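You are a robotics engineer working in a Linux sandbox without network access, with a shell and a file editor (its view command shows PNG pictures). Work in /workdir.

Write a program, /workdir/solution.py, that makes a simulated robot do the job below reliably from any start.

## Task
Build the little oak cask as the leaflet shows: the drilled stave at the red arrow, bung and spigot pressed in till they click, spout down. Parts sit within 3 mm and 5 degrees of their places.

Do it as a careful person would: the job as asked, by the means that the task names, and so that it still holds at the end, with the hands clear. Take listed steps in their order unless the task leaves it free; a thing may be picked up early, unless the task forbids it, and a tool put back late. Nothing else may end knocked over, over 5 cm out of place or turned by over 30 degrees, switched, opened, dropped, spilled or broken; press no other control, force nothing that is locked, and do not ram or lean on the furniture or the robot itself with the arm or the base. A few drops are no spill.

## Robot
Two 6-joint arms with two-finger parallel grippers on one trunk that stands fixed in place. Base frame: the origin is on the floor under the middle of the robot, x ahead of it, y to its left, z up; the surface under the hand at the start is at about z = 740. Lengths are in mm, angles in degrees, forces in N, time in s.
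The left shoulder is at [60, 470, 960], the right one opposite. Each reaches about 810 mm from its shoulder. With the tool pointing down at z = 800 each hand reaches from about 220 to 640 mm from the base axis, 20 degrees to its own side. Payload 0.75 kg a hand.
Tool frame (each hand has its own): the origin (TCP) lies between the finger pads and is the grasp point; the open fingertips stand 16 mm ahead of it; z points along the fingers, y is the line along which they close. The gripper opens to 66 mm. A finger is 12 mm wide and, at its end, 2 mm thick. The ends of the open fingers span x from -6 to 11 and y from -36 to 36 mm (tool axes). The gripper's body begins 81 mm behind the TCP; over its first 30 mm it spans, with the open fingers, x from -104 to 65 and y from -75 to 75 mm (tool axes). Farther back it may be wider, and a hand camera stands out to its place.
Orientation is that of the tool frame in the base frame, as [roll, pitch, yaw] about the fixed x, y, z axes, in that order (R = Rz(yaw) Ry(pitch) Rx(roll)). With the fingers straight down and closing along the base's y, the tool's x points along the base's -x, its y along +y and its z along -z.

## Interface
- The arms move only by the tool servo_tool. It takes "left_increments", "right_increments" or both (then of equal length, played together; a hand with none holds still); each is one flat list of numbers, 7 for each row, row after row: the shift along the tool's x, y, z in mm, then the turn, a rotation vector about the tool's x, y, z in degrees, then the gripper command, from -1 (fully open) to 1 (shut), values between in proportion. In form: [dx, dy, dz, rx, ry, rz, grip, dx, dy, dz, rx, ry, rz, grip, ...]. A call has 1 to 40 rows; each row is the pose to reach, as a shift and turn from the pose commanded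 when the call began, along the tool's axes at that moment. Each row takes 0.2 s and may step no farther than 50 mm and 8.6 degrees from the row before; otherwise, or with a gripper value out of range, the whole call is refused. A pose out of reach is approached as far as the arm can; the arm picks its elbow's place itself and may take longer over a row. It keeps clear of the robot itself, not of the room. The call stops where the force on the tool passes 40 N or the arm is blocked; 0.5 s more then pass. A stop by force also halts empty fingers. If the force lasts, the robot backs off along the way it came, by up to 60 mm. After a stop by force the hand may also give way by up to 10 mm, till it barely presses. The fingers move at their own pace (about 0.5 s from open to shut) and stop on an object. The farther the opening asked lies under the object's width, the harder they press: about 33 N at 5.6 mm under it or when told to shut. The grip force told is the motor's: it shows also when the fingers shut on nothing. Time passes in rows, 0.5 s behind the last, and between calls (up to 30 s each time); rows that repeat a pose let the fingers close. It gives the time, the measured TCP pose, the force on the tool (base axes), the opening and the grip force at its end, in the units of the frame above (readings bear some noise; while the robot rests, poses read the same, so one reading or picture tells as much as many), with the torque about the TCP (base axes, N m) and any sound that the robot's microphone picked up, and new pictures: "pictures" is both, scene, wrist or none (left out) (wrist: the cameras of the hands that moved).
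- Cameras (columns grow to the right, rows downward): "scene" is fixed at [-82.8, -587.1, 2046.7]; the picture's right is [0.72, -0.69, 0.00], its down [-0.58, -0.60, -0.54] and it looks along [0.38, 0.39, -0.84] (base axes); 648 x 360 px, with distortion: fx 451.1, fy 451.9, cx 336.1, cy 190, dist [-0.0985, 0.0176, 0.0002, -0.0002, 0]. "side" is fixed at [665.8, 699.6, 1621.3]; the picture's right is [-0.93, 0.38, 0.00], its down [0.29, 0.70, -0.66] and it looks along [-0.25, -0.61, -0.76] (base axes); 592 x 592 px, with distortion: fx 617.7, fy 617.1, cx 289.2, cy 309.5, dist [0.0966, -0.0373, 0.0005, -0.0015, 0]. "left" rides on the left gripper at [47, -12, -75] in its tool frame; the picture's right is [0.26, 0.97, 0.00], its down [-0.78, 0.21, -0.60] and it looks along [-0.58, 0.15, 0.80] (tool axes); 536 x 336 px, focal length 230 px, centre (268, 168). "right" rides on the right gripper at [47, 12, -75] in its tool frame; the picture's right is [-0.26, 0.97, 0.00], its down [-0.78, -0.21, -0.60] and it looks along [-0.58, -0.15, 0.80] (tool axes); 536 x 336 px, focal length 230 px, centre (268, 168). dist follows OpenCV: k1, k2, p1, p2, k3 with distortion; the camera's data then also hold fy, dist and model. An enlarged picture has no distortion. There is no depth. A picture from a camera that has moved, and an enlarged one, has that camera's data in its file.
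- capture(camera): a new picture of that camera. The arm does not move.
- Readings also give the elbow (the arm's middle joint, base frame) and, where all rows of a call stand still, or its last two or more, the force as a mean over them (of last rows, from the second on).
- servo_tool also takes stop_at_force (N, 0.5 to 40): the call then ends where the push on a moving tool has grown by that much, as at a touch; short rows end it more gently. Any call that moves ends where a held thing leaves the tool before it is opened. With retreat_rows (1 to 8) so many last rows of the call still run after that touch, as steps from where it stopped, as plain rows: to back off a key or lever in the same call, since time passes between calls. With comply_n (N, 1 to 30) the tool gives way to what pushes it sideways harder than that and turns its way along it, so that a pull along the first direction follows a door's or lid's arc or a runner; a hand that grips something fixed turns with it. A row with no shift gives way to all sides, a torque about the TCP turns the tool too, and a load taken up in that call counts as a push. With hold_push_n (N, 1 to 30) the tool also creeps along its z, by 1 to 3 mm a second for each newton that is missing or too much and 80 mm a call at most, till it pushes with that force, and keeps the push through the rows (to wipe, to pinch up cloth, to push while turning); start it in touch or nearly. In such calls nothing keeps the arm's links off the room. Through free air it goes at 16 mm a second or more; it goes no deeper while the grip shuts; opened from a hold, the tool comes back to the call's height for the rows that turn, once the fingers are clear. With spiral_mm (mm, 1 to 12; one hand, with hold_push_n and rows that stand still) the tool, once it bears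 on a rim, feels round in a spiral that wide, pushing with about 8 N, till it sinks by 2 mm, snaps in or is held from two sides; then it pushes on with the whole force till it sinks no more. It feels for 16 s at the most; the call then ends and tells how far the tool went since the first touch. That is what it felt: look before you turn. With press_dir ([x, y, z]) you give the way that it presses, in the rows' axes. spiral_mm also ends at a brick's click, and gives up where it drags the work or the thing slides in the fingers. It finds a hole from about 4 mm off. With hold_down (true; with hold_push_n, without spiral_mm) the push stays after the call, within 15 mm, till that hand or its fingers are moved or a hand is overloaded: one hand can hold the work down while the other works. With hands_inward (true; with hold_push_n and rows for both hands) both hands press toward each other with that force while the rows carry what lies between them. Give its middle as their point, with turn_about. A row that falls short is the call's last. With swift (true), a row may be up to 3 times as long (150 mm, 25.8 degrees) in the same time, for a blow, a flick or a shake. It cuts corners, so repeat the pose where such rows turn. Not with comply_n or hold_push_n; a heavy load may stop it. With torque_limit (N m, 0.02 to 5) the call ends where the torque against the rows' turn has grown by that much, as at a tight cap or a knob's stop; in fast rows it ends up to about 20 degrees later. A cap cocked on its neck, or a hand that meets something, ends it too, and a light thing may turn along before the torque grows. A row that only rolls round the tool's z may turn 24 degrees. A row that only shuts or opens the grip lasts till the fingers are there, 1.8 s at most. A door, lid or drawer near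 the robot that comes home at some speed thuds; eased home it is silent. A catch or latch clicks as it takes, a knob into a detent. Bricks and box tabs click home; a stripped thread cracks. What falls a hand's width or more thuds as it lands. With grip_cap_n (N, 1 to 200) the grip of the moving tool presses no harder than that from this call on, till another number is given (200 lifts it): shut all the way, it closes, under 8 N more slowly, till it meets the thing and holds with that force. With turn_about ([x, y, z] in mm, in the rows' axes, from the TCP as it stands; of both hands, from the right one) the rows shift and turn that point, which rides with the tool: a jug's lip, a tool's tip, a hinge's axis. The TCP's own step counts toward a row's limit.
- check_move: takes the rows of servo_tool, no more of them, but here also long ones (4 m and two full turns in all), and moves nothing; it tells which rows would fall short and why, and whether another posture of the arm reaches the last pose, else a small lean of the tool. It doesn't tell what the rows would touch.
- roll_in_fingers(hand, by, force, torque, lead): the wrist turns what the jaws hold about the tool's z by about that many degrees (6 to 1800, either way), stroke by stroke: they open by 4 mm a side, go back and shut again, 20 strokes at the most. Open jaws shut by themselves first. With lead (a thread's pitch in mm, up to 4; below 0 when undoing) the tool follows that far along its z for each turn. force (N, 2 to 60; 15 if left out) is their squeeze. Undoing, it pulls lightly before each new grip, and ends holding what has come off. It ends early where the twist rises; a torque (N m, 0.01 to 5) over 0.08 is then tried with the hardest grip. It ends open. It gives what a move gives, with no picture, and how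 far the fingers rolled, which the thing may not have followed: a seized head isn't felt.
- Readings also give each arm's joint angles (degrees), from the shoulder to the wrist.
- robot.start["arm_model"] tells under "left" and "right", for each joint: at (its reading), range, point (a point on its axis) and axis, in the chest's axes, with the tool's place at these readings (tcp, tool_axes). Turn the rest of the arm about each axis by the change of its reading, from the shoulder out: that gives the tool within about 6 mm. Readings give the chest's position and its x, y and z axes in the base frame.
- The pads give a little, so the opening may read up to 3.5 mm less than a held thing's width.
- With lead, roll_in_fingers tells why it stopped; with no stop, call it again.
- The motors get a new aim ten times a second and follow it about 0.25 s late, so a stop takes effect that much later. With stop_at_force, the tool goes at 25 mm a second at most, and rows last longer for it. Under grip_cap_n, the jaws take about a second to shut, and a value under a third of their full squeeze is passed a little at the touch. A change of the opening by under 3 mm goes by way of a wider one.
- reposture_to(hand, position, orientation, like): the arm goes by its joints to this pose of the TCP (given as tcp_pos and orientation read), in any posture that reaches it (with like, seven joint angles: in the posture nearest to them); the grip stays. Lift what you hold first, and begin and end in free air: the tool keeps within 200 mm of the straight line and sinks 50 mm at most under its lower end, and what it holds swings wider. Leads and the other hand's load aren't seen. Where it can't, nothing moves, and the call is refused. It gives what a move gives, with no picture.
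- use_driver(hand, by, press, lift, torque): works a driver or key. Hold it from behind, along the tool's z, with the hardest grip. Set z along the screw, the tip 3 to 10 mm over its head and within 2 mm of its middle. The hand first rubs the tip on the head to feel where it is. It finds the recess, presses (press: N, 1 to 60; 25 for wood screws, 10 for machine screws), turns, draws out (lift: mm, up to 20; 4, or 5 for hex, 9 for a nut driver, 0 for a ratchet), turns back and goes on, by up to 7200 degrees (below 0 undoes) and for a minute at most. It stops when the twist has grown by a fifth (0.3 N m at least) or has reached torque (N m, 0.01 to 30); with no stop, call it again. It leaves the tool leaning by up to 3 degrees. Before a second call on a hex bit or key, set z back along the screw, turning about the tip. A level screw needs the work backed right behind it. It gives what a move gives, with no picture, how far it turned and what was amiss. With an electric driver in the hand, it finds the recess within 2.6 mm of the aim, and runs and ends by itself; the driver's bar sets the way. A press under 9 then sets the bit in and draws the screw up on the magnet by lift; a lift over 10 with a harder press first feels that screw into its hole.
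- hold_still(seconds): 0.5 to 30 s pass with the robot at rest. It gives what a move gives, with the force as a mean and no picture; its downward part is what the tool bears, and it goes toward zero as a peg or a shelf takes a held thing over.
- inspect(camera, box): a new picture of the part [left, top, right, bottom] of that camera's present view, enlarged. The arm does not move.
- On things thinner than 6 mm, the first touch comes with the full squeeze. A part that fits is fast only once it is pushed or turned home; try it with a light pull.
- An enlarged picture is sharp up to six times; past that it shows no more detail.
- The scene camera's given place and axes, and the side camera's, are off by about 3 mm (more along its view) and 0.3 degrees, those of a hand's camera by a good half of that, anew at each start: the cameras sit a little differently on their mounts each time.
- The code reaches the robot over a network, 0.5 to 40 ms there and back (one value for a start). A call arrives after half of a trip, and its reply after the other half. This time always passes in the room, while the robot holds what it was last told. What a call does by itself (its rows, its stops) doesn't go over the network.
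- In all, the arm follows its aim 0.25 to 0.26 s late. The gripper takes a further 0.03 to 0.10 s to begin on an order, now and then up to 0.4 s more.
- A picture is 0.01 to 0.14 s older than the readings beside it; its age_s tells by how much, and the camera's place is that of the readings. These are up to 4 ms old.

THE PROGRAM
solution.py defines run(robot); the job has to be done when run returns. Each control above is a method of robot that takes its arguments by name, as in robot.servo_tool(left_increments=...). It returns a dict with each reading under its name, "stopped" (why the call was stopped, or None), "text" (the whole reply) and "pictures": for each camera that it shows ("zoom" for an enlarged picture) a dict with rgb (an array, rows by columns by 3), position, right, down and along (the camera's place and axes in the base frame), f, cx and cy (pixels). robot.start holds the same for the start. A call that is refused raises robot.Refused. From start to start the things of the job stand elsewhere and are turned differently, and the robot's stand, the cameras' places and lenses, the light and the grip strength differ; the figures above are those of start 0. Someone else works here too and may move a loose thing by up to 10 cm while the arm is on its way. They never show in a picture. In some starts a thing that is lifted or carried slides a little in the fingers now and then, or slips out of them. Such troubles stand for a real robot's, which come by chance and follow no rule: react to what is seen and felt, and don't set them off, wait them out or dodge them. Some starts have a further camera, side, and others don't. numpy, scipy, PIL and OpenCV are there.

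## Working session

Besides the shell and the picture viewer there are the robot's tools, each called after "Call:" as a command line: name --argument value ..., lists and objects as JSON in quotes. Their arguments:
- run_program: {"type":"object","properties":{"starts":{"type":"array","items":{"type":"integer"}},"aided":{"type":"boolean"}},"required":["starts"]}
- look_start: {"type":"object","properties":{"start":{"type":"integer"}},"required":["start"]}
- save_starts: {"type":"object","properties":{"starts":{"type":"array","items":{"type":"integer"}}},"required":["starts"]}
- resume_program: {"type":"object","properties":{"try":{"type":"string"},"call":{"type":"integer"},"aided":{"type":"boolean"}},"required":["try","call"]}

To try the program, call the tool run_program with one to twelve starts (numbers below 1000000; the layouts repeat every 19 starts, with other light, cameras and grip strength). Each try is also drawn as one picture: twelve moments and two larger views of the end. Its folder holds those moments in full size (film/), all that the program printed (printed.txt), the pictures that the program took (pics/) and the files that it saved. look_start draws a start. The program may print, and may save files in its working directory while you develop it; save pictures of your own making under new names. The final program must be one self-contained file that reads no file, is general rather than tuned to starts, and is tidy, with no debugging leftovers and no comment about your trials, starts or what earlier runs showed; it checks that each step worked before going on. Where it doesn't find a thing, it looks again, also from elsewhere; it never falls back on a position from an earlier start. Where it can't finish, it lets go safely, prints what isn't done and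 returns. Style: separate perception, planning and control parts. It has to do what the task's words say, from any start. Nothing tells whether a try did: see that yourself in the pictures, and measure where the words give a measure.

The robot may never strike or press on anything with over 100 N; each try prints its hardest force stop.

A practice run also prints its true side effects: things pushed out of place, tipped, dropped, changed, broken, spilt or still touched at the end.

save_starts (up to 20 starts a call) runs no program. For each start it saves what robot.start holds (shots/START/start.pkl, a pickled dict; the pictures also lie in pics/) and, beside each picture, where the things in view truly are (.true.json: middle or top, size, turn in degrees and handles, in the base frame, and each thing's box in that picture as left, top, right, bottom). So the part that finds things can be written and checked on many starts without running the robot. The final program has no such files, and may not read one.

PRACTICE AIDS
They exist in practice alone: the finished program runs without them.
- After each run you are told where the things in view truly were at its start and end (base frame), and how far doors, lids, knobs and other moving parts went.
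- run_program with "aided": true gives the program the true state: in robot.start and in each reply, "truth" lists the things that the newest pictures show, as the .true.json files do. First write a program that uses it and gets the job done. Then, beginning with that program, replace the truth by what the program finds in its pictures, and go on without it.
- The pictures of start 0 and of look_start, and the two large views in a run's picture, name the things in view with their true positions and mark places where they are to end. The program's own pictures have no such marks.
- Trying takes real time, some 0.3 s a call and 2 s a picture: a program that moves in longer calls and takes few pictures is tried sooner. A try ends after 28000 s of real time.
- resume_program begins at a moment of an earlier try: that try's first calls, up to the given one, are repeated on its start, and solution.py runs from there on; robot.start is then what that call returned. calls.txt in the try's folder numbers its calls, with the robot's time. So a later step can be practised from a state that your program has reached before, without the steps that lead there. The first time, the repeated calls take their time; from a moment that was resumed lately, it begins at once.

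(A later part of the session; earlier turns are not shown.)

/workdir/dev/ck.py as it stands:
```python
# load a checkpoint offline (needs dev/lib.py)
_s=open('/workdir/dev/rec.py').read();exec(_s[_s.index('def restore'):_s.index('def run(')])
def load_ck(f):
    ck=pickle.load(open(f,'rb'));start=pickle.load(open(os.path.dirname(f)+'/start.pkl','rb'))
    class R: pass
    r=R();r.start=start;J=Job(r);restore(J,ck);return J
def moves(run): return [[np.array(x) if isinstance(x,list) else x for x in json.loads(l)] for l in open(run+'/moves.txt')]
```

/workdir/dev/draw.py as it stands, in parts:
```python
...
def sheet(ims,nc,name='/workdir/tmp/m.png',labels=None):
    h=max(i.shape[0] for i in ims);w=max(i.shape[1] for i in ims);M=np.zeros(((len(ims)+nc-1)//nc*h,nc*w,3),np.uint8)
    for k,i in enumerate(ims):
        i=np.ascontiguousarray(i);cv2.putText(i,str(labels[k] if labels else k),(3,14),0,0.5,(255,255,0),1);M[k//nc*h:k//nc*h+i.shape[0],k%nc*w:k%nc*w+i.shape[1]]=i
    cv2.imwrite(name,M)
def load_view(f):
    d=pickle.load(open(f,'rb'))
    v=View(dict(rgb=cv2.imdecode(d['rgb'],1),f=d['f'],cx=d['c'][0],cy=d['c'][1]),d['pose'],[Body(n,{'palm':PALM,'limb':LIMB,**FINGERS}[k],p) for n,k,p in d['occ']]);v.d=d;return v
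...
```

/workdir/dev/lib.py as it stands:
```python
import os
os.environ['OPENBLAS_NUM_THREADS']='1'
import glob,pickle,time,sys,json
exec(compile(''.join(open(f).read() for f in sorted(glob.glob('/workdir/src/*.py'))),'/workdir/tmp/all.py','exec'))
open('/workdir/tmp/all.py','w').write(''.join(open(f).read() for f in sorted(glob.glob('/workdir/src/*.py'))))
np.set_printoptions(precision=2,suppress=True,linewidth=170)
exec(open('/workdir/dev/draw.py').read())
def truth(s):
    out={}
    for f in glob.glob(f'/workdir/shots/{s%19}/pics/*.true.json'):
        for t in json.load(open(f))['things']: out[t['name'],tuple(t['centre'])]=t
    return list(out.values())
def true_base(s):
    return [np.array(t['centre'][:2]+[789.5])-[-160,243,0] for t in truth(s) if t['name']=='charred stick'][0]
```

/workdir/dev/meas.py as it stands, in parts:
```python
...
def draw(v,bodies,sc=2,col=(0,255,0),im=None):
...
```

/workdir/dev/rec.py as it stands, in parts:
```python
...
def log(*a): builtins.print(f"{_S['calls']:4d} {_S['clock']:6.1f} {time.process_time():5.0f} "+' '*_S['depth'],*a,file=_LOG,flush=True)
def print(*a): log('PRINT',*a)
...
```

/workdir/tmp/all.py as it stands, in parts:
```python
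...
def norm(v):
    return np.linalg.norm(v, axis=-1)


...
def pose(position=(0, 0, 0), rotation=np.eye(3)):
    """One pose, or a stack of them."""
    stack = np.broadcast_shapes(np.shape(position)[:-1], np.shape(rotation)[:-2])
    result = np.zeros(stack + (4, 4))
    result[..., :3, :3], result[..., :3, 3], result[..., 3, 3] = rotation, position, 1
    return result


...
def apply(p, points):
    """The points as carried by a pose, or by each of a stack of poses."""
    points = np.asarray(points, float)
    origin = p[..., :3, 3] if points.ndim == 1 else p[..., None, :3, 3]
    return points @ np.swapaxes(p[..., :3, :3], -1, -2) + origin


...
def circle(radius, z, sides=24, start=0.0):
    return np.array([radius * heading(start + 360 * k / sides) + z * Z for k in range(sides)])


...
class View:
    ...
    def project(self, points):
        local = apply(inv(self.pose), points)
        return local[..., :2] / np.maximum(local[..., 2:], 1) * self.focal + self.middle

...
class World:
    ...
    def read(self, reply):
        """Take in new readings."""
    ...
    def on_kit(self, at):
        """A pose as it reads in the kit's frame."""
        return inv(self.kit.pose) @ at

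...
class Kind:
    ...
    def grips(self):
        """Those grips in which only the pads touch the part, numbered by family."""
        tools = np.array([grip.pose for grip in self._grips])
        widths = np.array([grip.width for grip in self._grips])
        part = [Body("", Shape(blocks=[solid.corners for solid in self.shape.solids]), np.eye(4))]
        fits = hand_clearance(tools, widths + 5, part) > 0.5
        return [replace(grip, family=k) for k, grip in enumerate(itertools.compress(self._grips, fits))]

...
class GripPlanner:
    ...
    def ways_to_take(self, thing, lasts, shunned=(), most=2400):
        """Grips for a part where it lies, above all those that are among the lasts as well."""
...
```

```bash
cd /workdir; ls -d runs/*start9 runs/*start28 runs/*start47 runs/*start66; for d in runs/*start28 runs/*start47 runs/026_start66; do echo "== $d"; grep -E " take |shove|drag|PRINT|END" $d/log.txt | cut -c1-170 | head -24; done
```

```text
runs/011_start9
runs/018_start9
runs/022_start28
runs/023_start47
runs/026_start66
== runs/022_start28
  69  185.8    44  take stick@[-161.  242.   24.] G(left,w17,o35,c0.0,f13,p[ 0.  2. 62.],y[-1.  0.  0.],z[-0.   -0.71 -0.71])
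 113  271.7    67  take tap stave@[-71. 190.  47.] G(right,w12,o30,c0.0,f143,p[-1.  0. 86.],y[-1. -0.  0.],z[ 0.   -0.87 -0.5 ])
 150  338.3    88  take stave@[-70. 244.  48.] G(right,w9,o28,c0.3,f283,p[ -2.   0. 135.],y[1. 0. 0.],z[ 0.   -0.87 -0.5 ])
 209  457.8   114  take stave@[ 35. 190.  47.] G(left,w12,o30,c0.0,f152,p[-1.  0. 86.],y[1. 0. 0.],z[ 0.    0.26 -0.97])
 270  574.5   143  take stave@[-103.  346.  -15.] G(left,w36,o54,c0.2,f59,p[ 7.  0. 28.],y[-0. -1. -0.],z[-0.87  0.    0.5 ])
 316  671.0   167  take stave@[  3. 212. -15.] G(left,w36,o54,c0.2,f43,p[ 2.  0. 31.],y[ 0. -1.  0.],z[ 0.97  0.   -0.26])
 391  819.5   196  take stave@[186. 202. -19.] G(left,w36,o54,c0.4,f56,p[ 8.  0. 29.],y[0. 1. 0.],z[-0.97  0.    0.26])
 436  917.0   224  take stave@[-89. 440. -26.] G(left,w36,o54,c0.2,f125,p[ 8.  0. 57.],y[0. 1. 0.],z[-0.97  0.    0.26])
 483  992.2   240  take stave@[ 89. 298. -32.] G(left,w36,o48,c1.5,f40,p[ 2.  0. 30.],y[0. 1. 0.],z[1. 0. 0.])
 529 1081.9   260  take stave@[-101.  450.  -43.] G(left,w34,o53,c0.9,f-1,p[-4. -0. 82.],y[-0.05  1.   -0.03],z[ 1.    0.05 -0.02])
 627 1271.5   300  PRINT Setback: the stave can be neither gripped nor dragged.
 699 1417.3   323  PRINT Setback: the stave can be neither gripped nor dragged.
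 702 1422.2   325  PRINT Setback: the stave can be neither gripped nor dragged.
 705 1428.0   327  PRINT Setback: the stave can be neither gripped nor dragged.
 708 1433.6   330  PRINT Setback: the stave can be neither gripped nor dragged.
 711 1437.9   332  PRINT Setback: the stave can be neither gripped nor dragged.
 714 1442.7   334  PRINT Setback: the stave can be neither gripped nor dragged.
 717 1446.5   336  PRINT Setback: the stave can be neither gripped nor dragged.
 720 1451.5   338  PRINT Setback: the stave can be neither gripped nor dragged.
 723 1455.5   340  PRINT Setback: the stave can be neither gripped nor dragged.
 726 1460.7   343  PRINT Setback: the stave can be neither gripped nor dragged.
 729 1465.4   345  PRINT Setback: the stave can be neither gripped nor dragged.
 732 1471.7   347  PRINT Setback: the stave can be neither gripped nor dragged.
 734 1479.8   347  END 253 MB 2757 s {'capture': (183, 248), 'reposture_to': (2, 2), 'servo_tool': (384, 1723), 'inspect': (165, 268)} 2 2 {'OPENBLAS_NUM_THREADS': '1', '
== runs/023_start47
  68  172.1    32  take stick@[-161.  245.   24.] G(left,w17,o35,c0.0,f13,p[ 0.  2. 62.],y[-1.  0.  0.],z[-0.   -0.71 -0.71])
 109  241.9    48  take tap stave@[-71. 190.  47.] G(right,w15,o33,c0.0,f80,p[ 0.  0. 58.],y[1. 0. 0.],z[ 0.   -0.87 -0.5 ])
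 147  304.8    62  take stave@[ 35. 189.  45.] G(left,w9,o28,c0.0,f293,p[ -2.   0. 135.],y[-1. -0. -0.],z[ 0.    0.26 -0.97])
 211  422.3    85  take stave@[-70. 244.  47.] G(left,w12,o30,c1.2,f146,p[-1.  0. 86.],y[1. 0. 0.],z[ 0.   -0.5  -0.87])
 254  513.4   112  take stave@[-103.  346.  -15.] G(left,w36,o54,c0.2,f127,p[ 7.  0. 56.],y[0. 1. 0.],z[-0.87  0.    0.5 ])
 312  615.1   135  take stave@[  2. 211. -18.] G(left,w36,o54,c0.5,f-1,p[ 3. -0. 36.],y[ 0.01 -1.    0.01],z[0.72 0.01 0.69])
 363  710.1   153  take stave@[186. 203. -19.] G(left,w36,o54,c0.2,f56,p[ 8.  0. 29.],y[0. 1. 0.],z[-0.97  0.    0.26])
 385  765.7   172  PRINT Setback: no way for the right arm.
 386  781.8   186  PRINT Setback: no way for the right arm.
 387  796.4   199  PRINT Setback: no way for the right arm.
 441  912.2   226  take stave@[-88. 439. -26.] G(left,w36,o54,c0.2,f123,p[ 8.  0. 58.],y[0. 1. 0.],z[-1.  0. -0.])
 493 1019.8   254  take stave@[ 86. 299. -34.] G(left,w34,o47,c1.9,f-1,p[-1. -2. 73.],y[ 0.16 -0.99 -0.02],z[ 0.97  0.17 -0.17])
 539 1118.9   280  take stave@[-100.  449.  -44.] G(left,w34,o53,c1.2,f-1,p[-4. -0. 90.],y[ 0.01 -1.   -0.01],z[ 0.77 -0.    0.64])
 596 1261.7   319  PRINT Setback: the stave can be neither gripped nor pushed.
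 602 1277.5   327  shove stave@[175. 120. -43.] T(left,p[ -4. -30.  46.],s[ -0.  25. -11.],z[-0.78  0.61 -0.14])
 625 1327.5   337  shove stave@[185. 112. -43.] T(left,p[ -3. -15. 159.],s[ -0.  -2. -74.],z[-0.76  0.65 -0.06])
 647 1381.0   354  PRINT Setback: the stave can be neither gripped nor pushed.
 653 1400.6   364  take stave@[159.  48. -42.] G(right,w38,o51,c4.2,f-1,p[11. -1.  3.],y[ 0.03 -1.   -0.09],z[-0.73 -0.09  0.68])
 715 1541.0   399  take iron hoop@[  80. -372.  -31.] G(right,w3,o21,c0.1,f6,p[44. 43. 21.],y[0.71 0.71 0.  ],z[ 0.18 -0.18 -0.97])
 746 1600.5   415  take steel hoop@[-145. -196.  -32.] G(right,w3,o21,c0.1,f6,p[-52. -29.  17.],y[-0.87 -0.5   0.  ],z[-0.13  0.22 -0.97])
 781 1673.2   436  take brass hoop@[-128. -418.  -33.] G(right,w3,o21,c0.1,f6,p[ 14. -55.  17.],y[ 0.26 -0.97  0.  ],z[-0.25 -0.07 -0.97])
 819 1762.5   457  take lid@[  52. -182.  -26.] G(right,w40,o58,c0.0,f30,p[-0. -1. 19.],y[ 1. -0.  0.],z[ 0.    0.71 -0.71])
 861 1835.9   478  take bung@[-160.  187.  -17.] G(left,w28,o46,c0.7,f39,p[ 0.  4. 12.],y[-1.  0.  0.],z[-0.   -0.71 -0.71])
 894 1900.6   490  take spigot@[-147.    0.  -11.] G(right,w15,o33,c0.6,f40,p[-23.   0.   5.],y[0. 1. 0.],z[ 0.5   0.   -0.87])
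== runs/026_start66
  71  172.9    43  take stick@[-160.  243.   23.] G(left,w17,o35,c0.0,f13,p[ 0.  2. 62.],y[-1.  0.  0.],z[-0.   -0.71 -0.71])
  86  207.3    52  PRINT Setback: the stick has slid in the fingers.
 122  275.2    71  take tap stave@[-70. 190.  47.] G(right,w15,o33,c0.0,f198,p[ 0.  0. 58.],y[1. 0. 0.],z[ 0.   -0.87 -0.5 ])
 159  337.8    86  take stave@[ 36. 191.  44.] G(left,w33,o51,c0.2,f445,p[  2.   0. 137.],y[0. 1. 0.],z[-0.71  0.   -0.71])
 203  437.4   101  take stave@[-70. 244.  47.] G(left,w12,o30,c1.1,f264,p[-1.  0. 86.],y[1. 0. 0.],z[ 0.   -0.5  -0.87])
 272  524.6   122  take stave@[-103.  346.  -15.] G(left,w36,o54,c0.2,f176,p[ 7.  0. 28.],y[0. 1. 0.],z[-0.87  0.    0.5 ])
 321  620.4   148  take stave@[  3. 213. -16.] G(left,w36,o54,c0.2,f155,p[ 2.  0. 28.],y[-0. -1.  0.],z[0.87 0.   0.5 ])
 368  706.5   166  take stave@[186. 203. -19.] G(left,w36,o54,c0.2,f174,p[ 8.  0. 29.],y[0. 1. 0.],z[-0.97  0.    0.26])
 414  811.3   200  take stave@[-88. 439. -26.] G(left,w36,o54,c0.2,f241,p[ 8.  0. 58.],y[0. 1. 0.],z[-1.  0. -0.])
 465  893.6   223  take stave@[ 88. 299. -33.] G(left,w18,o36,c0.9,f25,p[-3.  0. -8.],y[0. 1. 0.],z[1. 0. 0.])
 516 1000.5   261  take stave@[-101.  450.  -42.] G(left,w34,o53,c0.8,f-1,p[-4. -0. 82.],y[-0.05  1.   -0.03],z[ 1.    0.05 -0.02])
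 580 1111.3   289  drag stave@[173. 115. -43.] T(left,p[ 8.  0. 63.],s[ -1.  12. -21.],z[-0.6   0.78 -0.17])
 598 1147.4   298  drag stave@[173. 114. -43.] T(left,p[ 8. -0. 58.],s[ -0.  11. -21.],z[-0.71  0.71  0.  ])
 616 1176.2   305  shove stave@[173. 114. -46.] T(left,p[ -2. -33.  96.],s[ -1.  23. -10.],z[-0.76  0.65 -0.01])
 635 1211.3   312  drag stave@[180. 106. -44.] T(left,p[  5.  -0. 109.],s[ -0.  -7. -17.],z[-0.67  0.73  0.11])
 655 1248.3   319  drag stave@[180. 106. -43.] T(left,p[ 8.  0. 53.],s[ -0.  -2. -20.],z[-0.69  0.71 -0.12])
 674 1283.3   326  drag stave@[178. 104. -46.] T(left,p[  5.   0. 111.],s[ -0.  -1. -19.],z[-0.71  0.7   0.01])
 692 1317.2   332  drag stave@[180. 106. -44.] T(left,p[ 8.  0. 51.],s[ -0.  -4. -18.],z[-0.65  0.74 -0.19])
 710 1346.7   338  drag stave@[179. 105. -46.] T(left,p[  5.   0. 122.],s[  0.  -7. -14.],z[-0.69  0.72  0.1 ])
 730 1384.5   345  shove stave@[181. 106. -43.] T(left,p[ -1. -13. 169.],s[ -1.  -2. -34.],z[-0.69  0.71 -0.13])
 748 1415.0   352  drag stave@[177. 101. -45.] T(left,p[  5.   0. 120.],s[  0.  -4. -16.],z[-0.73  0.68 -0.02])
 768 1457.3   358  drag stave@[176. 101. -46.] T(left,p[  5.   0. 120.],s[  0. -11.  12.],z[-0.7   0.71  0.06])
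 788 1494.4   367  drag stave@[175. 100. -46.] T(left,p[ 5.  0. 92.],s[  0.  -2. -16.],z[-0.73  0.68 -0.07])
 807 1530.2   374  drag stave@[176. 101. -45.] T(left,p[ 8.  0. 66.],s[  1. -16.  16.],z[-0.68  0.71 -0.17])
```

```bash
cd /workdir; cat src/h_control.py
```

```text
# ======================================================================================
# Control: moving the soft arms, working the grippers and taking pictures.
# ======================================================================================

FRICTION_LAG = np.array([0.26, 0.75, 0.42, 0.2, 0.17, 0.27])
JOINT_STIFFNESS = np.array([0.85, 2.6, 2.2, 1.1, 0.64, 0.15])  # N m per degree
LEAST_STEP = np.array([0.5, 0.7, 0.7, 0.55, 0.55, 0.6])
SHUT = 0.0


class Lag:
    """A Kalman filter, for each joint, of how far its aim has to lead it: for its load and for its friction."""

    def __init__(self):
        self.state = np.c_[np.zeros(6), FRICTION_LAG]
        self.spread = np.array([np.diag([0.3, 0.25 * size]) ** 2 for size in FRICTION_LAG])

    def lead(self, ways):
        return self.state[:, 0] + ways * self.state[:, 1]

    def learn(self, lead, steps):
        """Take in the lead that is left after these steps; only joints that ran at the end tell anything."""
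        travel = min(np.abs(steps.sum(0)[:5]).max(), 40)
        self.spread[:, 0, 0] += 0.05 ** 2 + (travel * np.array([0.001, 0.012, 0.008, 0.012, 0.008, 0.003])) ** 2
        slopes = np.c_[np.ones(6), np.sign(steps[-1])]
        along = (self.spread @ slopes[..., None])[..., 0]
        gain = along / (dot(slopes, along) + 0.17 ** 2)[:, None] * (np.abs(steps[-1]) > 0.4)[:, None]
        self.state += gain * np.clip(lead - dot(slopes, self.state), -1, 1)[:, None]
        self.spread -= gain[:, :, None] * along[:, None, :]


class Setback(Exception):
    """A step didn't work; the work can go on from a new look at things."""


class Lost(Setback):
    def __init__(self, thing, what="isn't where it was"):
        super().__init__(f"the {thing.name} {what}")
        self.thing = thing


class Driver:
    """Plays joint paths as servo rows, leading each joint by the lag that friction gives it."""

    def __init__(self, robot, world):
        self.robot, self.world, self.reply = robot, world, robot.start
        self.aim = dict(world.joints)
        self.lag = {hand: Lag() for hand in HANDS}
        self.opening = {hand: FULL_OPENING for hand in HANDS}
        self.aim_is_known = {hand: False for hand in HANDS}
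        self.clicks = 0

    def _listen(self, reply):
        sounds = reply["text"].partition("heard:")[2].partition("\n")[0]
        self.clicks += sounds.count("snap") + sounds.count("click") - sounds.count("pop")
        return reply

    def _take(self, reply):
        self.reply = self._listen(reply)
        self.world.read(reply)

    def _lose_aim(self, hand):
        self.aim[hand], self.aim_is_known[hand] = self.world.joints[hand], False

    def _check_hold(self):
        for thing in self.world.things:
            if thing.holder and self.opening[thing.holder] == SHUT and (
                    f"({thing.holder} hand): the held thing left" in (self.reply["stopped"] or "")
                    or (self.world.opening[thing.holder] < 3 and thing.name not in HOOPS)):
                self.world.put(thing, thing.pose, doubt(5, 5))
                raise Lost(thing, "has slipped out")

    def regain_aim(self, hand):
        """In free air, set the commanded pose to the present one, so that it is known again."""
        if not self.aim_is_known[hand]:
            joints = self.world.joints[hand]
            try:
                self._take(self.robot.reposture_to(hand=hand, position=list(self.reply[hand + "_tcp_pos"]),
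                                                   orientation=list(self.reply[hand + "_orientation"])))
                self.aim[hand], self.aim_is_known[hand] = joints, True
            except self.robot.Refused:
                pass

    def _play(self, hand, aims, most_lag=np.inf):
        """Send commanded postures as rows. Returns whether all of them ran, with no joint left far behind."""
        for part in np.array_split(aims, (len(aims) + 39) // 40):
            rows = inv(forward(hand, self.aim[hand])[0]) @ forward(hand, part)[0]
            grip = np.full(len(rows), 1 - 2 * self.opening[hand] / FULL_OPENING)
            increments = np.c_[rows[:, :3, 3], rotvec(rows), grip].ravel().tolist()
            self._take(self.robot.servo_tool(**{hand + "_increments": increments}))
            self.aim[hand] = part[-1]
            stopped = (self.reply["stopped"] or "commanded pose is now" in self.reply["text"]
                       or np.abs(part[-1] - self.world.joints[hand]).max() > most_lag)
            if stopped:
                self._lose_aim(hand)
            self._check_hold()
            if stopped:
                return False
        return True

    def _in_rows(self, hand, path, leads, pace):
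        """The aims, row by row, for a path: before each leg the aim takes its lead, then it goes pace mm a row."""
        joints = self.world.joints[hand]
        stops = np.c_[np.repeat([joints, *path], 2, 0)[:-1], np.repeat([self.aim[hand] - joints, *leads], 2, 0)[1:]]
        fine = np.vstack([stops[:1], *[np.linspace(a, b, 30)[1:] for a, b in zip(stops, stops[1:])]])
        tools = forward(hand, fine[:, :6])[0]
        mm, degrees = gap(tools[:-1], tools[1:])
        effort = np.max([mm / pace, degrees / min(7.2, pace / 3),
                         (np.abs(np.diff(fine, axis=0)) / np.repeat([11, 0.9], 6)).max(1)], 0)
        done = np.r_[0, np.cumsum(effort + 1e-9)]
        marks = np.linspace(0, done[-1], int(done[-1]) + 2)[1:]
        if pace > 6:
            marks = np.r_[marks[:-1], done[-1] - marks[0] * np.array([0.45, 0.15, 0])]
        rows = np.column_stack([np.interp(marks, done, column) for column in fine.T])
        return rows[:, :6] + rows[:, 6:]

    def follow(self, hand, path, pace=38.0, opening=None, in_touch=False):
        """Lead the readings through these postures. Returns whether the move ran to its end."""
        if opening is not None:
            self.opening[hand] = opening
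        path, lag = np.atleast_2d(path), self.lag[hand]
        steps = np.diff(np.vstack([self.world.joints[hand], path]), axis=0)
        ways = np.clip(steps / np.minimum(0.15, 0.1 * np.abs(steps).max(1, keepdims=True) + 1e-6), -1, 1)
        finished = self._play(hand, self._in_rows(hand, path, lag.lead(ways), pace), np.inf if in_touch else 6)
        if finished and not in_touch:
            lag.learn(self.aim[hand] - self.world.joints[hand], steps)
        return finished

    def grip(self, hand, opening):
        self.opening[hand] = min(opening, FULL_OPENING)
        self._play(hand, np.array([self.aim[hand]] * 3))
        return self.world.opening[hand]

    def force(self, hand):
        return norm(np.array(self.reply[hand + "_force"]))

    def _shift_aim(self, hand, aim, step):
        return self._play(hand, np.linspace(self.aim[hand], aim, int(np.abs(aim - self.aim[hand]).max() / step) + 3)[1:])

    def ease(self, hand):
        """Take the strain off an arm that has pressed on something."""
        self._shift_aim(hand, self.world.joints[hand] + self.lag[hand].lead(0), 1.2)

    def slopes(self, hand, point):
        """How a point that rides with the tool moves with each joint, in m per radian."""
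        tools = self.world.reach(hand, self.world.joints[hand] + 0.01 * np.eye(6))[0]
        return np.degrees(apply(tools @ inv(self.world.tool(hand)), point) - point) / 10

    def give(self, hand, point, force):
        """How many degrees each joint gives under a force at a point that rides with the tool."""
        return self.slopes(hand, point) @ force / JOINT_STIFFNESS

    def lean(self, hand, tool, point, force):
        """Aim beyond a pose by just as much as makes a point of the hand push with this force when it is there."""
        aim = self.world.posture(hand, tool) + self.give(hand, point, force)
        ways = np.clip((aim - self.world.joints[hand]) / 0.15, -1, 1)
        return self._shift_aim(hand, aim + self.lag[hand].lead(ways), 0.55)

    def outlook(self, camera):
        """A stand-in view that tells where things would appear in the camera's picture."""
        return self.world.view(camera, self.robot.start["pictures"][camera])

    def picture(self, camera, around=None):
        """A new view; with points to look around, an enlarged one of their surroundings."""
        if around is None:
            return self.world.view(camera, self._listen(self.robot.capture(camera=camera))["pictures"][camera])
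        whole = self.outlook(camera)
        pixels = whole.project(around)
        low, high = pixels.min(0), pixels.max(0)
        half = whole.size / 2 * np.clip(((high - low + 8) / whole.size).max(), 1 / 6, 1)
        middle = np.clip((low + high) / 2, half, whole.size - half)
        frame_box = np.r_[middle - half, middle + half].astype(int).tolist()
        return self.world.view(camera, self._listen(self.robot.inspect(camera=camera, box=frame_box))["pictures"]["zoom"])


class Mover(Driver):
    """Moves that keep clear of what the world knows."""

    def __init__(self, robot, planner):
        super().__init__(robot, planner.world)
        self.planner = planner

    def go(self, hand, joints, opening=None):
        """Travel to a posture; if need be, first get out of a tight spot and have the other arm make way."""
        widest = None if opening is None else max(opening, self.world.opening[hand])
        route = self.planner.route(hand, joints, widest)
        for make_way in (self._get_clear, self._send_other_home):
            if route is None and make_way(hand):
                route = self.planner.route(hand, joints, widest)
        if route is None:
            raise Setback(f"no way for the {hand} arm")
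        self.travel(hand, route, opening)

    def make_way(self, hand):
        self._get_clear(hand)
        self._send_other_home(hand)

    def _get_clear(self, hand):
        way = self.planner.way_out(hand)
        return way is not None and self.back_off(hand, way)

    def _send_other_home(self, hand):
        other = OTHER[hand]
        route = None if self.world.held_by(other) or self.is_parked(other) else self.planner.route(other, REST[other])
        if route is not None:
            self.travel(other, route)
        return route is not None

    def travel(self, hand, route, opening=None):
        if not self.follow(hand, route, opening=opening):
            raise Setback(f"the {hand} arm was stopped on its way")
        if not self.aim_is_known[hand]:
            self.regain_aim(hand)
            self.follow(hand, route[-1])

    def go_to(self, hand, tool, opening=None):
        joints = self.world.posture(hand, tool)
        if room_to_move(joints) < -3:
            raise Setback(f"a pose is out of the {hand} arm's reach")
        self.go(hand, joints, opening)

    def is_parked(self, hand):
        return np.abs(self.world.joints[hand] - REST[hand]).max() < 2

    def park(self, hand):
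        if not self.is_parked(hand):
            self.go(hand, REST[hand])

    def make_room(self, hand, *tools):
        """Park the other arm if it would be near this one at any of these poses."""
        joints = self.world.posture(hand, np.array(tools))
        if self.planner.arm_clearance(hand, joints, self.planner.other_arm(hand), FULL_OPENING).min() < FAR:
            self.park(OTHER[hand])

    def slide(self, hand, *tools, pace=12.0, **options):
        """Lead the tool straight through these poses."""
        path = self.planner.line(hand, tools)
        if path is None:
            raise Setback(f"the {hand} arm can't follow a line")
        if not self.follow(hand, path, pace, **options):
            raise Setback(f"the {hand} hand was stopped")

    def back_off(self, hand, way):
        """Draw the hand away along a vector, as far as the arm can follow it."""
        for share in (1, 0.6, 0.3):
            path = self.planner.line(hand, [pose(share * way) @ self.world.tool(hand)])
            if path is not None:
                return self.follow(hand, path, 10, in_touch=True)
        return False

    def land(self, hand, start, tool):
        """Come to a pose from about a start, with every joint running: one that is to move just a little sticks."""
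        world = self.world
        first, goal = world.posture(hand, np.array([start, tool]))
        ways = np.where(np.abs(goal - first) > 0.15, np.sign(goal - first), list(itertools.product((1, -1), repeat=6)))
        firsts = goal - ways * np.maximum(np.abs(goal - first), LEAST_STEP)
        points = np.vstack([FINGERTIPS, *[apply(inv(world.tool(hand)) @ thing.pose, thing.shape.corners)
                                          for thing in world.held_by(hand)]])
        stray = norm(apply(world.reach(hand, firsts)[0], points) - apply(start, points)).max(1)
        if not self.follow(hand, [firsts[stray.argmin()], goal], 4.5):
            raise Setback(f"the {hand} hand was stopped")
```

```bash
cd /workdir; cat > tmp/a2.py <<'E'
exec(open('dev/lib.py').read());exec(open('dev/ck.py').read())
for f in ['ck0065','ck0153','ck0571']:
    J=load_ck(f'runs/026_start66/{f}.pkl');W=J.world
    t=min([t for t in W.things if t.name=='stave'],key=lambda t:norm(apply(W.on_kit(t.pose),t.shape.centre)-[184,110,-20]))
    print(f,apply(W.on_kit(t.pose),t.shape.centre))
    for most in (2400,20000):
        t0=time.time();w=J.grips.ways_to_take(t,[],(),most)
        print(most,len(w),time.time()-t0)
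        for g in sorted(w,key=lambda g:g.cost)[:5]: print('  ',g.hand,round(g.cost,2),g.width,g.family,g.pose[:3,3],g.pose[:3,1],g.pose[:3,2])
ims=[];L=[]
J=load_ck('runs/026_start66/ck0065.pkl');W=J.world
t=min([t for t in W.things if t.name=='stave'],key=lambda t:norm(apply(W.on_kit(t.pose),t.shape.centre)-[184,110,-20]))
for k in range(0,296):
    v=load_view(f'runs/026_start66/v{k:03d}.pkl')
    px=v.project(apply(t.pose,np.array([[0,0,-14.],[0,0,150]])))
    if ((t.centre-v.pose[:3,3])@v.pose[:3,2]>50) and (px>5).all() and (px<v.size-5).all() and norm(px[0]-px[1])>40:
        c=px.mean(0);h=int(norm(px[0]-px[1])*.8)
        im=draw(v,[t],sc=1.0) if 0 else v.rgb[:,:,::-1].copy()
        for p in px: cv2.circle(im,tuple(int(a) for a in p),1,(0,255,0),-1)
        im=cv2.getRectSubPix(im,(2*h,2*h),tuple(map(float,c)))
        ims.append(cv2.resize(im,(150,150)));L.append(f"{k} {v.d['name']}")
print(len(ims))
s=max(1,len(ims)//70+1)
sheet(ims[::s],10,labels=L[::s])
E
timeout 400 python -u tmp/a2.py
```

```text
ck0065 [184.62 110.73 -21.09]
2400 0 0.478391170501709
20000 0 0.18978667259216309
ck0153 [184.62 110.73 -21.09]
2400 0 0.18503212928771973
20000 0 0.1775956153869629
ck0571 [184.62 110.73 -21.09]
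2400 38 0.2969992160797119
   left 3.66 11.964242922537549 -1 [ 5.92 -7.   87.25] [-0.87 -0.48 -0.07] [-0.47  0.87 -0.16]
   left 3.87 9.48321806839523 -1 [  2.58 -15.29 128.61] [-0.9  -0.38  0.19] [-0.4   0.92 -0.02]
   left 4.1 11.964242922537549 -1 [  7.81 -13.39 123.26] [-0.89 -0.41  0.18] [-0.43  0.9  -0.09]
   left 4.58 11.964242922537549 -1 [  8.92  -2.42 109.33] [-0.89 -0.43  0.14] [-0.44  0.9  -0.05]
   left 4.74 11.964242922537549 -1 [  7.83 -13.93 105.96] [-0.84 -0.54 -0.02] [-0.52  0.83 -0.21]
20000 38 0.2902202606201172
   left 3.66 11.964242922537549 -1 [ 5.92 -7.   87.25] [-0.87 -0.48 -0.07] [-0.47  0.87 -0.16]
   left 3.87 9.48321806839523 -1 [  2.58 -15.29 128.61] [-0.9  -0.38  0.19] [-0.4   0.92 -0.02]
   left 4.1 11.964242922537549 -1 [  7.81 -13.39 123.26] [-0.89 -0.41  0.18] [-0.43  0.9  -0.09]
   left 4.58 11.964242922537549 -1 [  8.92  -2.42 109.33] [-0.89 -0.43  0.14] [-0.44  0.9  -0.05]
   left 4.74 11.964242922537549 -1 [  7.83 -13.93 105.96] [-0.84 -0.54 -0.02] [-0.52  0.83 -0.21]Traceback (most recent call last):
  File "/workdir/tmp/a2.py", line 14, in <module>
    v=load_view(f'runs/026_start66/v{k:03d}.pkl')
  File "<string>", line 23, in load_view
FileNotFoundError: [Errno 2] No such file or directory: 'runs/026_start66/v000.pkl'
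```

```bash
cd /workdir; sed -i 's/range(0,296)/range(1,296)/; s/for f in \[.*\]:$/for f in []:/' tmp/a2.py; timeout 400 python -u tmp/a2.py; sed -n 1,60p src/d_vision.py
```

```text
56


# ======================================================================================
# Perception: laying the edges of known shapes onto the edges in pictures.
# ======================================================================================

EDGE_BY_CHANCE, EDGE_TOLERANCE = 0.25, 0.8


class View:
    """A picture without distortion, and the pose of its camera (x right, y down, z ahead)."""

    def __init__(self, picture, at=None, occluders=()):
        self.rgb, self.focal = picture["rgb"], picture["f"]
        self.middle = np.array([picture["cx"], picture["cy"]]) - 0.5
        self.size = np.array(self.rgb.shape[1::-1])
        self.pose, self.occluders = at, list(occluders)
        if "dist" in picture:
            lens, ideal = (np.array([[self.focal, 0, self.middle[0]], [0, fy, self.middle[1]], [0, 0, 1]])
                           for fy in (picture["fy"], self.focal))
            self.rgb = cv2.undistort(self.rgb, lens, np.asarray(picture["dist"]), None, ideal)
        self._ridges = {}

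    @cached_property
    def tensor(self):
        smooth = cv2.GaussianBlur(np.log(self.rgb.astype(np.float32) + 25), (0, 0), 0.9)
        gx, gy = cv2.Scharr(smooth, -1, 1, 0) / 32, cv2.Scharr(smooth, -1, 0, 1) / 32
        return np.stack([dot(gx, gx), dot(gx, gy), dot(gy, gy)], -1)

    def seen_from(self, origin):
        """The same view, with its poses given in another frame."""
        other, back = copy.copy(self), inv(origin)
        other.pose, other._ridges = back @ self.pose, {}
        other.occluders = [body.moved(back) for body in self.occluders]
        return other

    @property
    def eye(self):
        return self.pose[:3, 3]

    def project(self, points):
        local = apply(inv(self.pose), points)
        return local[..., :2] / np.maximum(local[..., 2:], 1) * self.focal + self.middle

    def rays(self, pixels):
        flat = (np.asarray(pixels, float) - self.middle) / self.focal
        return unit(np.concatenate([flat, np.ones_like(flat[..., :1])], -1)) @ self.pose[:3, :3].T

    def shows(self, points, bodies=()):
        pixels = self.project(points)
        seen = (((pixels > 3) & (pixels < self.size - 4)).all(-1)
                & ((points - self.eye) @ self.pose[:3, 2] > 20))
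        seen[seen] = ~(hidden_by(bodies, self.eye, points[seen])
                       | hidden_by(self.occluders, self.eye, points[seen], 1.0))
        return seen

    @cached_property
    def middle_shade(self):
        """The green level that lies halfway between charred and bare oak."""
        return 0.45 * np.percentile(self.rgb[::4, ::4, 1], 92) + 1
```

View /workdir/tmp/m.png

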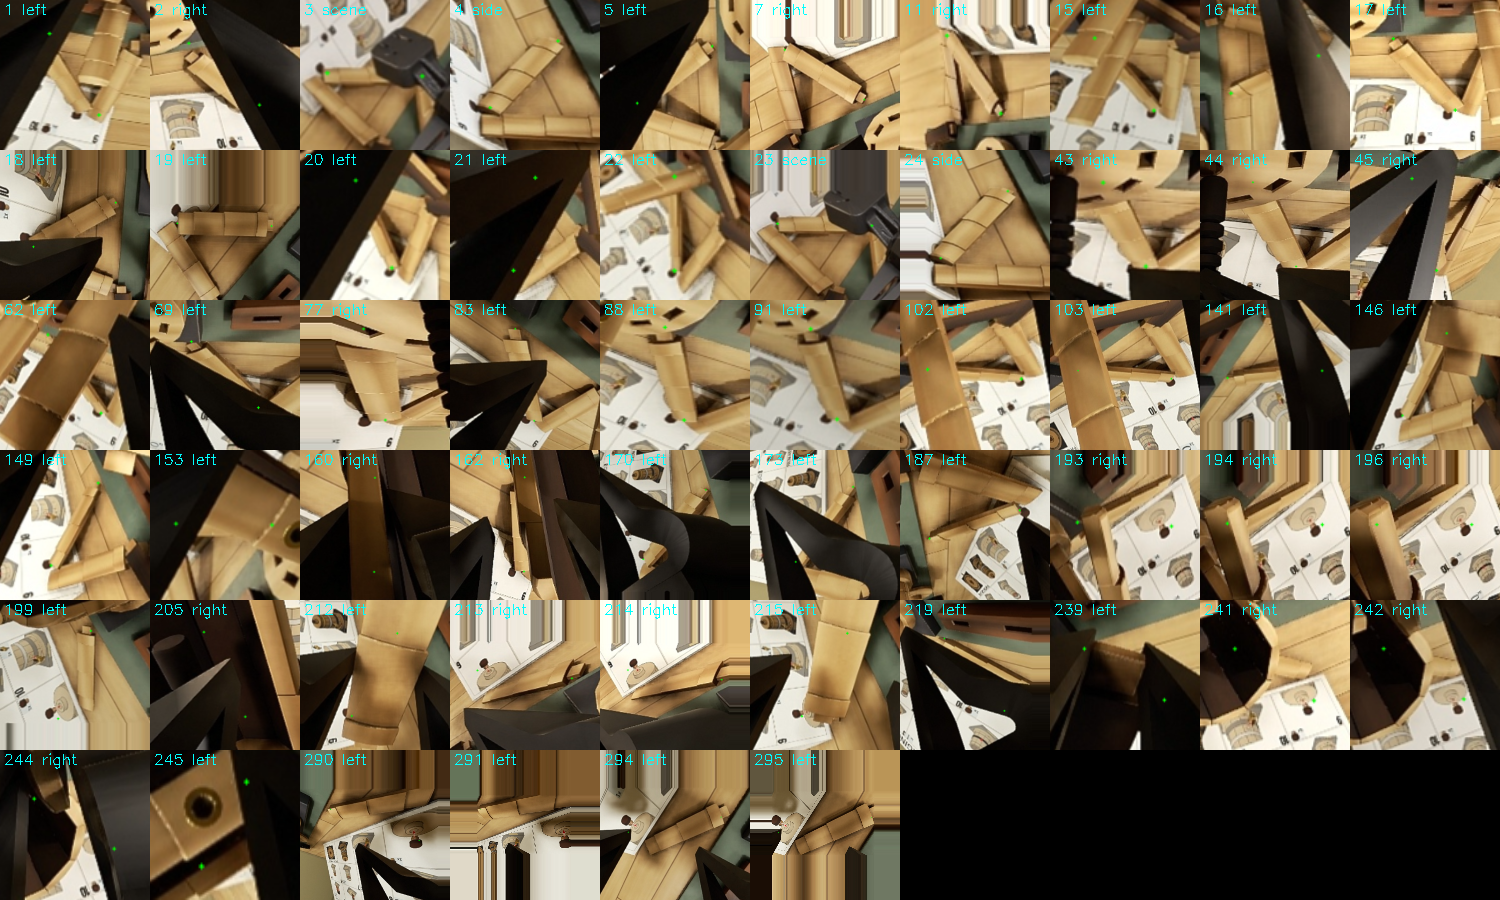

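```bash
cd /workdir; cat > tmp/dr.py <<'E'
import re,glob,numpy as np
num=lambda s:np.array([float(x) for x in re.findall(r'-?\d+\.?\d*',s)])
for f in sorted(glob.glob('runs/02[3-9]*/log.txt')):
    L=open(f).read().split('\n')
    for i,l in enumerate(L):
        m=re.search(r'(drag|shove) (.*?)@\[(.*?)\] T\((\w+),p\[(.*?)\],s\[(.*?)\],z\[(.*?)\]',l)
        if m:
            nx=[re.search(r'(check_on|drag|shove|take|after) .*?@\[(.*?)\]',k) for k in L[i+1:i+40]];nx=[k for k in nx if k]
            p=num(m[3]);e=num(nx[0][2])-p if nx else None;r=num(nx[1][2])-p if len(nx)>1 else None
            print(f[5:16],m[1],m[2],p,m[4][0],'p',num(m[5]),'s',num(m[6]),'z',num(m[7]),'exp',e,'got',r)
E
python tmp/dr.py | sed 's/\. / /g; s/  */ /g' | grep -v "^023" | cut -c1-190
```

```text
024_start39 shove stave [109 207 -29.] l p [ -1 -27 136.] s [ 6 68 -38.] z [ 0.75 -0.66 -0.01] exp [-32 -23 1.] got [52 2 -1.]
024_start50 shove stave [127 -86 -37.] r p [ 5 -28 124.] s [-5 70 -1.] z [ 0.81 -0.17 -0.56] exp [ 15 -20 0.] got [ 53 270 2.]
024_start50 shove stave [207 174 -45.] l p [ 8 0 -34.] s [-0 27 77.] z [ 0.74 -0.67 0.08] exp [4 6 1.] got [-2 1 0.]
024_start50 shove stave [205 174 -45.] l p [ 9 3 -24.] s [-2 21 50.] z [ 0.7 -0.71 -0.01] exp [0 1 0.] got [-1 1 -2.]
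024_start50 shove stave [207 175 -44.] l p [ 7 -6 -33.] s [-0 22 50.] z [ 0.71 -0.69 -0.11] exp [ 8 14 -1.] got [ 9 9 -3.]
024_start50 shove stave [217 184 -46.] l p [ 8 -18 -19.] s [-7 54 58.] z [ 0.79 -0.5 0.35] exp [2 4 0.] got [7 6 2.]
024_start50 shove stave [224 190 -47.] l p [ 8 -24 -14.] s [-4 47 36.] z [ 0.73 -0.47 0.49] exp [0 1 2.] got [9 3 0.]
024_start50 shove stave [229 193 -46.] l p [ 8 -24 -24.] s [-6 63 56.] z [ 0.81 -0.49 0.32] exp [4 6 1.] got [7 4 0.]
024_start64 shove stave [ 93 184 -34.] l p [ 1 33 44.] s [ 2 -27 11.] z [ 0.94 -0.2 -0.29] exp [14 12 0.] got [14 5 -1.]
024_start71 shove stave [-33 168 -33.] l p [ 5 21 -8.] s [ -0 -26 50.] z [ 0.96 0.08 -0.26] exp [0 1 0.] got [2 7 1.]
024_start72 shove stave [107 227 -35.] l p [ 4 -36 93.] s [-3 33 13.] z [ 0.87 -0.45 -0.17] exp [-17 7 0.] got [-15 5 2.]
025_start14 drag stave [121 425 -43.] l p [ 8 0 73.] s [ 0 22 10.] z [-0.89 0.44 -0.13] exp [ 9 22 0.] got [ -16 -209 10.]
025_start14 drag stave [105 216 -34.] l p [-7 0 78.] s [-0 -0 16.] z [ 0.81 -0.36 -0.46] exp [-2 10 0.] got [-147 74 18.]
025_start14 drag stave [-42 290 -16.] l p [-7 0 82.] s [-2 15 11.] z [ 0.99 -0.04 -0.11] exp [ 8 12 0.] got None
025_start15 drag stave [ 87 401 -16.] l p [ 8 0 65.] s [-1 7 17.] z [-0.99 0.14 -0 ] exp [ 4 27 0.] got [-70 4 -1.]
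025_start15 drag stave [ 22 436 -28.] l p [ 8 0 70.] s [ 3 -52 -9.] z [-1 -0.08 0.06] exp [-30 23 0.] got [-141 -146 -5.]
025_start15 drag stave [-119 291 -33.] l p [-7 0 78.] s [-5 13 82.] z [0.98 0.22 0.04] exp [-10 69 0.] got None
025_start7/ drag stave [178 379 -44.] l p [-7 -0 61.] s [-2 1 27.] z [ 0.78 -0.36 0.52] exp [20 9 1.] got [-299 -43 12.]
025_start7/ drag stave [-121 337 -32.] l p [-7 0 66.] s [-0 10 27.] z [ 0.98 -0.14 -0.12] exp [-12 21 0.] got [ -11 -202 6.]
025_start7/ drag stave [-132 135 -26.] l p [-7 0 55.] s [ -4 2 -74.] z [ 1 0.04 -0.08] exp [-21 -23 0.] got None
026_start40 drag stave [-117 106 -32.] l p [-7 0 82.] s [ 2 -5 -22.] z [0.99 0.12 0.06] exp [ 7 -20 0.] got [ 11 -16 -4.]
026_start43 drag stave [139 148 -47.] l p [-7 0 47.] s [ -1 13 -16.] z [0.82 0.51 0.26] exp [ 6 11 1.] got [ 5 10 3.]
026_start46 drag stave [231 273 -46.] l p [-7 0 46.] s [ 4 41 -11.] z [ 0.71 -0.54 0.45] exp [-25 24 1.] got [-2 2 0.]
026_start46 shove bung [-126 225 -28.] l p [ 2 4 -30.] s [ 1 -30 67.] z [ 0.11 -0.77 -0.63] exp [ 7 60 1.] got [ 4 65 0.]
026_start66 drag stave [173 115 -43.] l p [ 8 0 63.] s [ -1 12 -21.] z [-0.6 0.78 -0.17] exp [ -9 -17 0.] got [ 0 0 -1.]
026_start66 drag stave [173 114 -43.] l p [ 8 -0 58.] s [ -0 11 -21.] z [-0.71 0.71 0 ] exp [-10 -16 1.] got [ 0 0 -2.]
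026_start66 shove stave [173 114 -46.] l p [ -2 -33 96.] s [ -1 23 -10.] z [-0.76 0.65 -0.01] exp [ 5 -12 2.] got [ 8 -8 3.]
026_start66 drag stave [180 106 -44.] l p [ 5 -0 109.] s [ -0 -7 -17.] z [-0.67 0.73 0.11] exp [-11 -9 1.] got [0 0 0.]
026_start66 drag stave [180 106 -43.] l p [ 8 0 53.] s [ -0 -2 -20.] z [-0.69 0.71 -0.12] exp [-2 -4 0.] got [ 0 -1 -1.]
026_start66 drag stave [178 104 -46.] l p [ 5 0 111.] s [ -0 -1 -19.] z [-0.71 0.7 0.01] exp [ -8 -11 1.] got [1 2 2.]
026_start66 drag stave [180 106 -44.] l p [ 8 0 51.] s [ -0 -4 -18.] z [-0.65 0.74 -0.19] exp [-15 -15 0.] got [-1 0 -1.]
026_start66 drag stave [179 105 -46.] l p [ 5 0 122.] s [ 0 -7 -14.] z [-0.69 0.72 0.1 ] exp [-12 -8 0.] got [0 1 0.]
026_start66 shove stave [181 106 -43.] l p [ -1 -13 169.] s [ -1 -2 -34.] z [-0.69 0.71 -0.13] exp [-2 -4 0.] got [-4 -5 -2.]
026_start66 drag stave [177 101 -45.] l p [ 5 0 120.] s [ 0 -4 -16.] z [-0.73 0.68 -0.02] exp [-5 -2 1.] got [-1 0 0.]
026_start66 drag stave [176 101 -46.] l p [ 5 0 120.] s [ 0 -11 12.] z [-0.7 0.71 0.06] exp [-2 13 1.] got [0 0 2.]
026_start66 drag stave [175 100 -46.] l p [ 5 0 92.] s [ 0 -2 -16.] z [-0.73 0.68 -0.07] exp [0 1 2.] got [2 2 3.]
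026_start66 drag stave [176 101 -45.] l p [ 8 0 66.] s [ 1 -16 16.] z [-0.68 0.71 -0.17] exp [-7 15 0.] got [1 1 3.]
026_start66 drag stave [177 102 -43.] l p [ 5 0 108.] s [ -0 -0 -21.] z [-0.69 0.71 -0.14] exp [-11 -16 -1.] got [-1 0 1.]
026_start66 shove stave [176 101 -45.] l p [ -2 -9 162.] s [ 0 -13 -27.] z [-0.73 0.67 -0.13] exp [ -8 -15 1.] got [-12 -19 3.]
026_start66 drag stave [163 81 -44.] l p [ 5 0 88.] s [ 0 1 18.] z [-0.69 0.68 -0.26] exp [11 15 0.] got [ 1 -1 0.]
026_start66 drag stave [163 81 -44.] l p [ 5 0 104.] s [ 0 -1 19.] z [-0.7 0.71 0.02] exp [10 18 1.] got [0 0 3.]
026_start66 shove stave [163 79 -42.] l p [ -3 -31 113.] s [-0 23 10.] z [-0.76 0.64 -0.11] exp [ 7 0 -1.] got [ 8 -4 -2.]
026_start90 drag stave [-30 168 -34.] l p [-7 0 64.] s [ -2 -13 13.] z [ 0.99 -0.11 0.02] exp [11 11 0.] got [13 13 1.]
```

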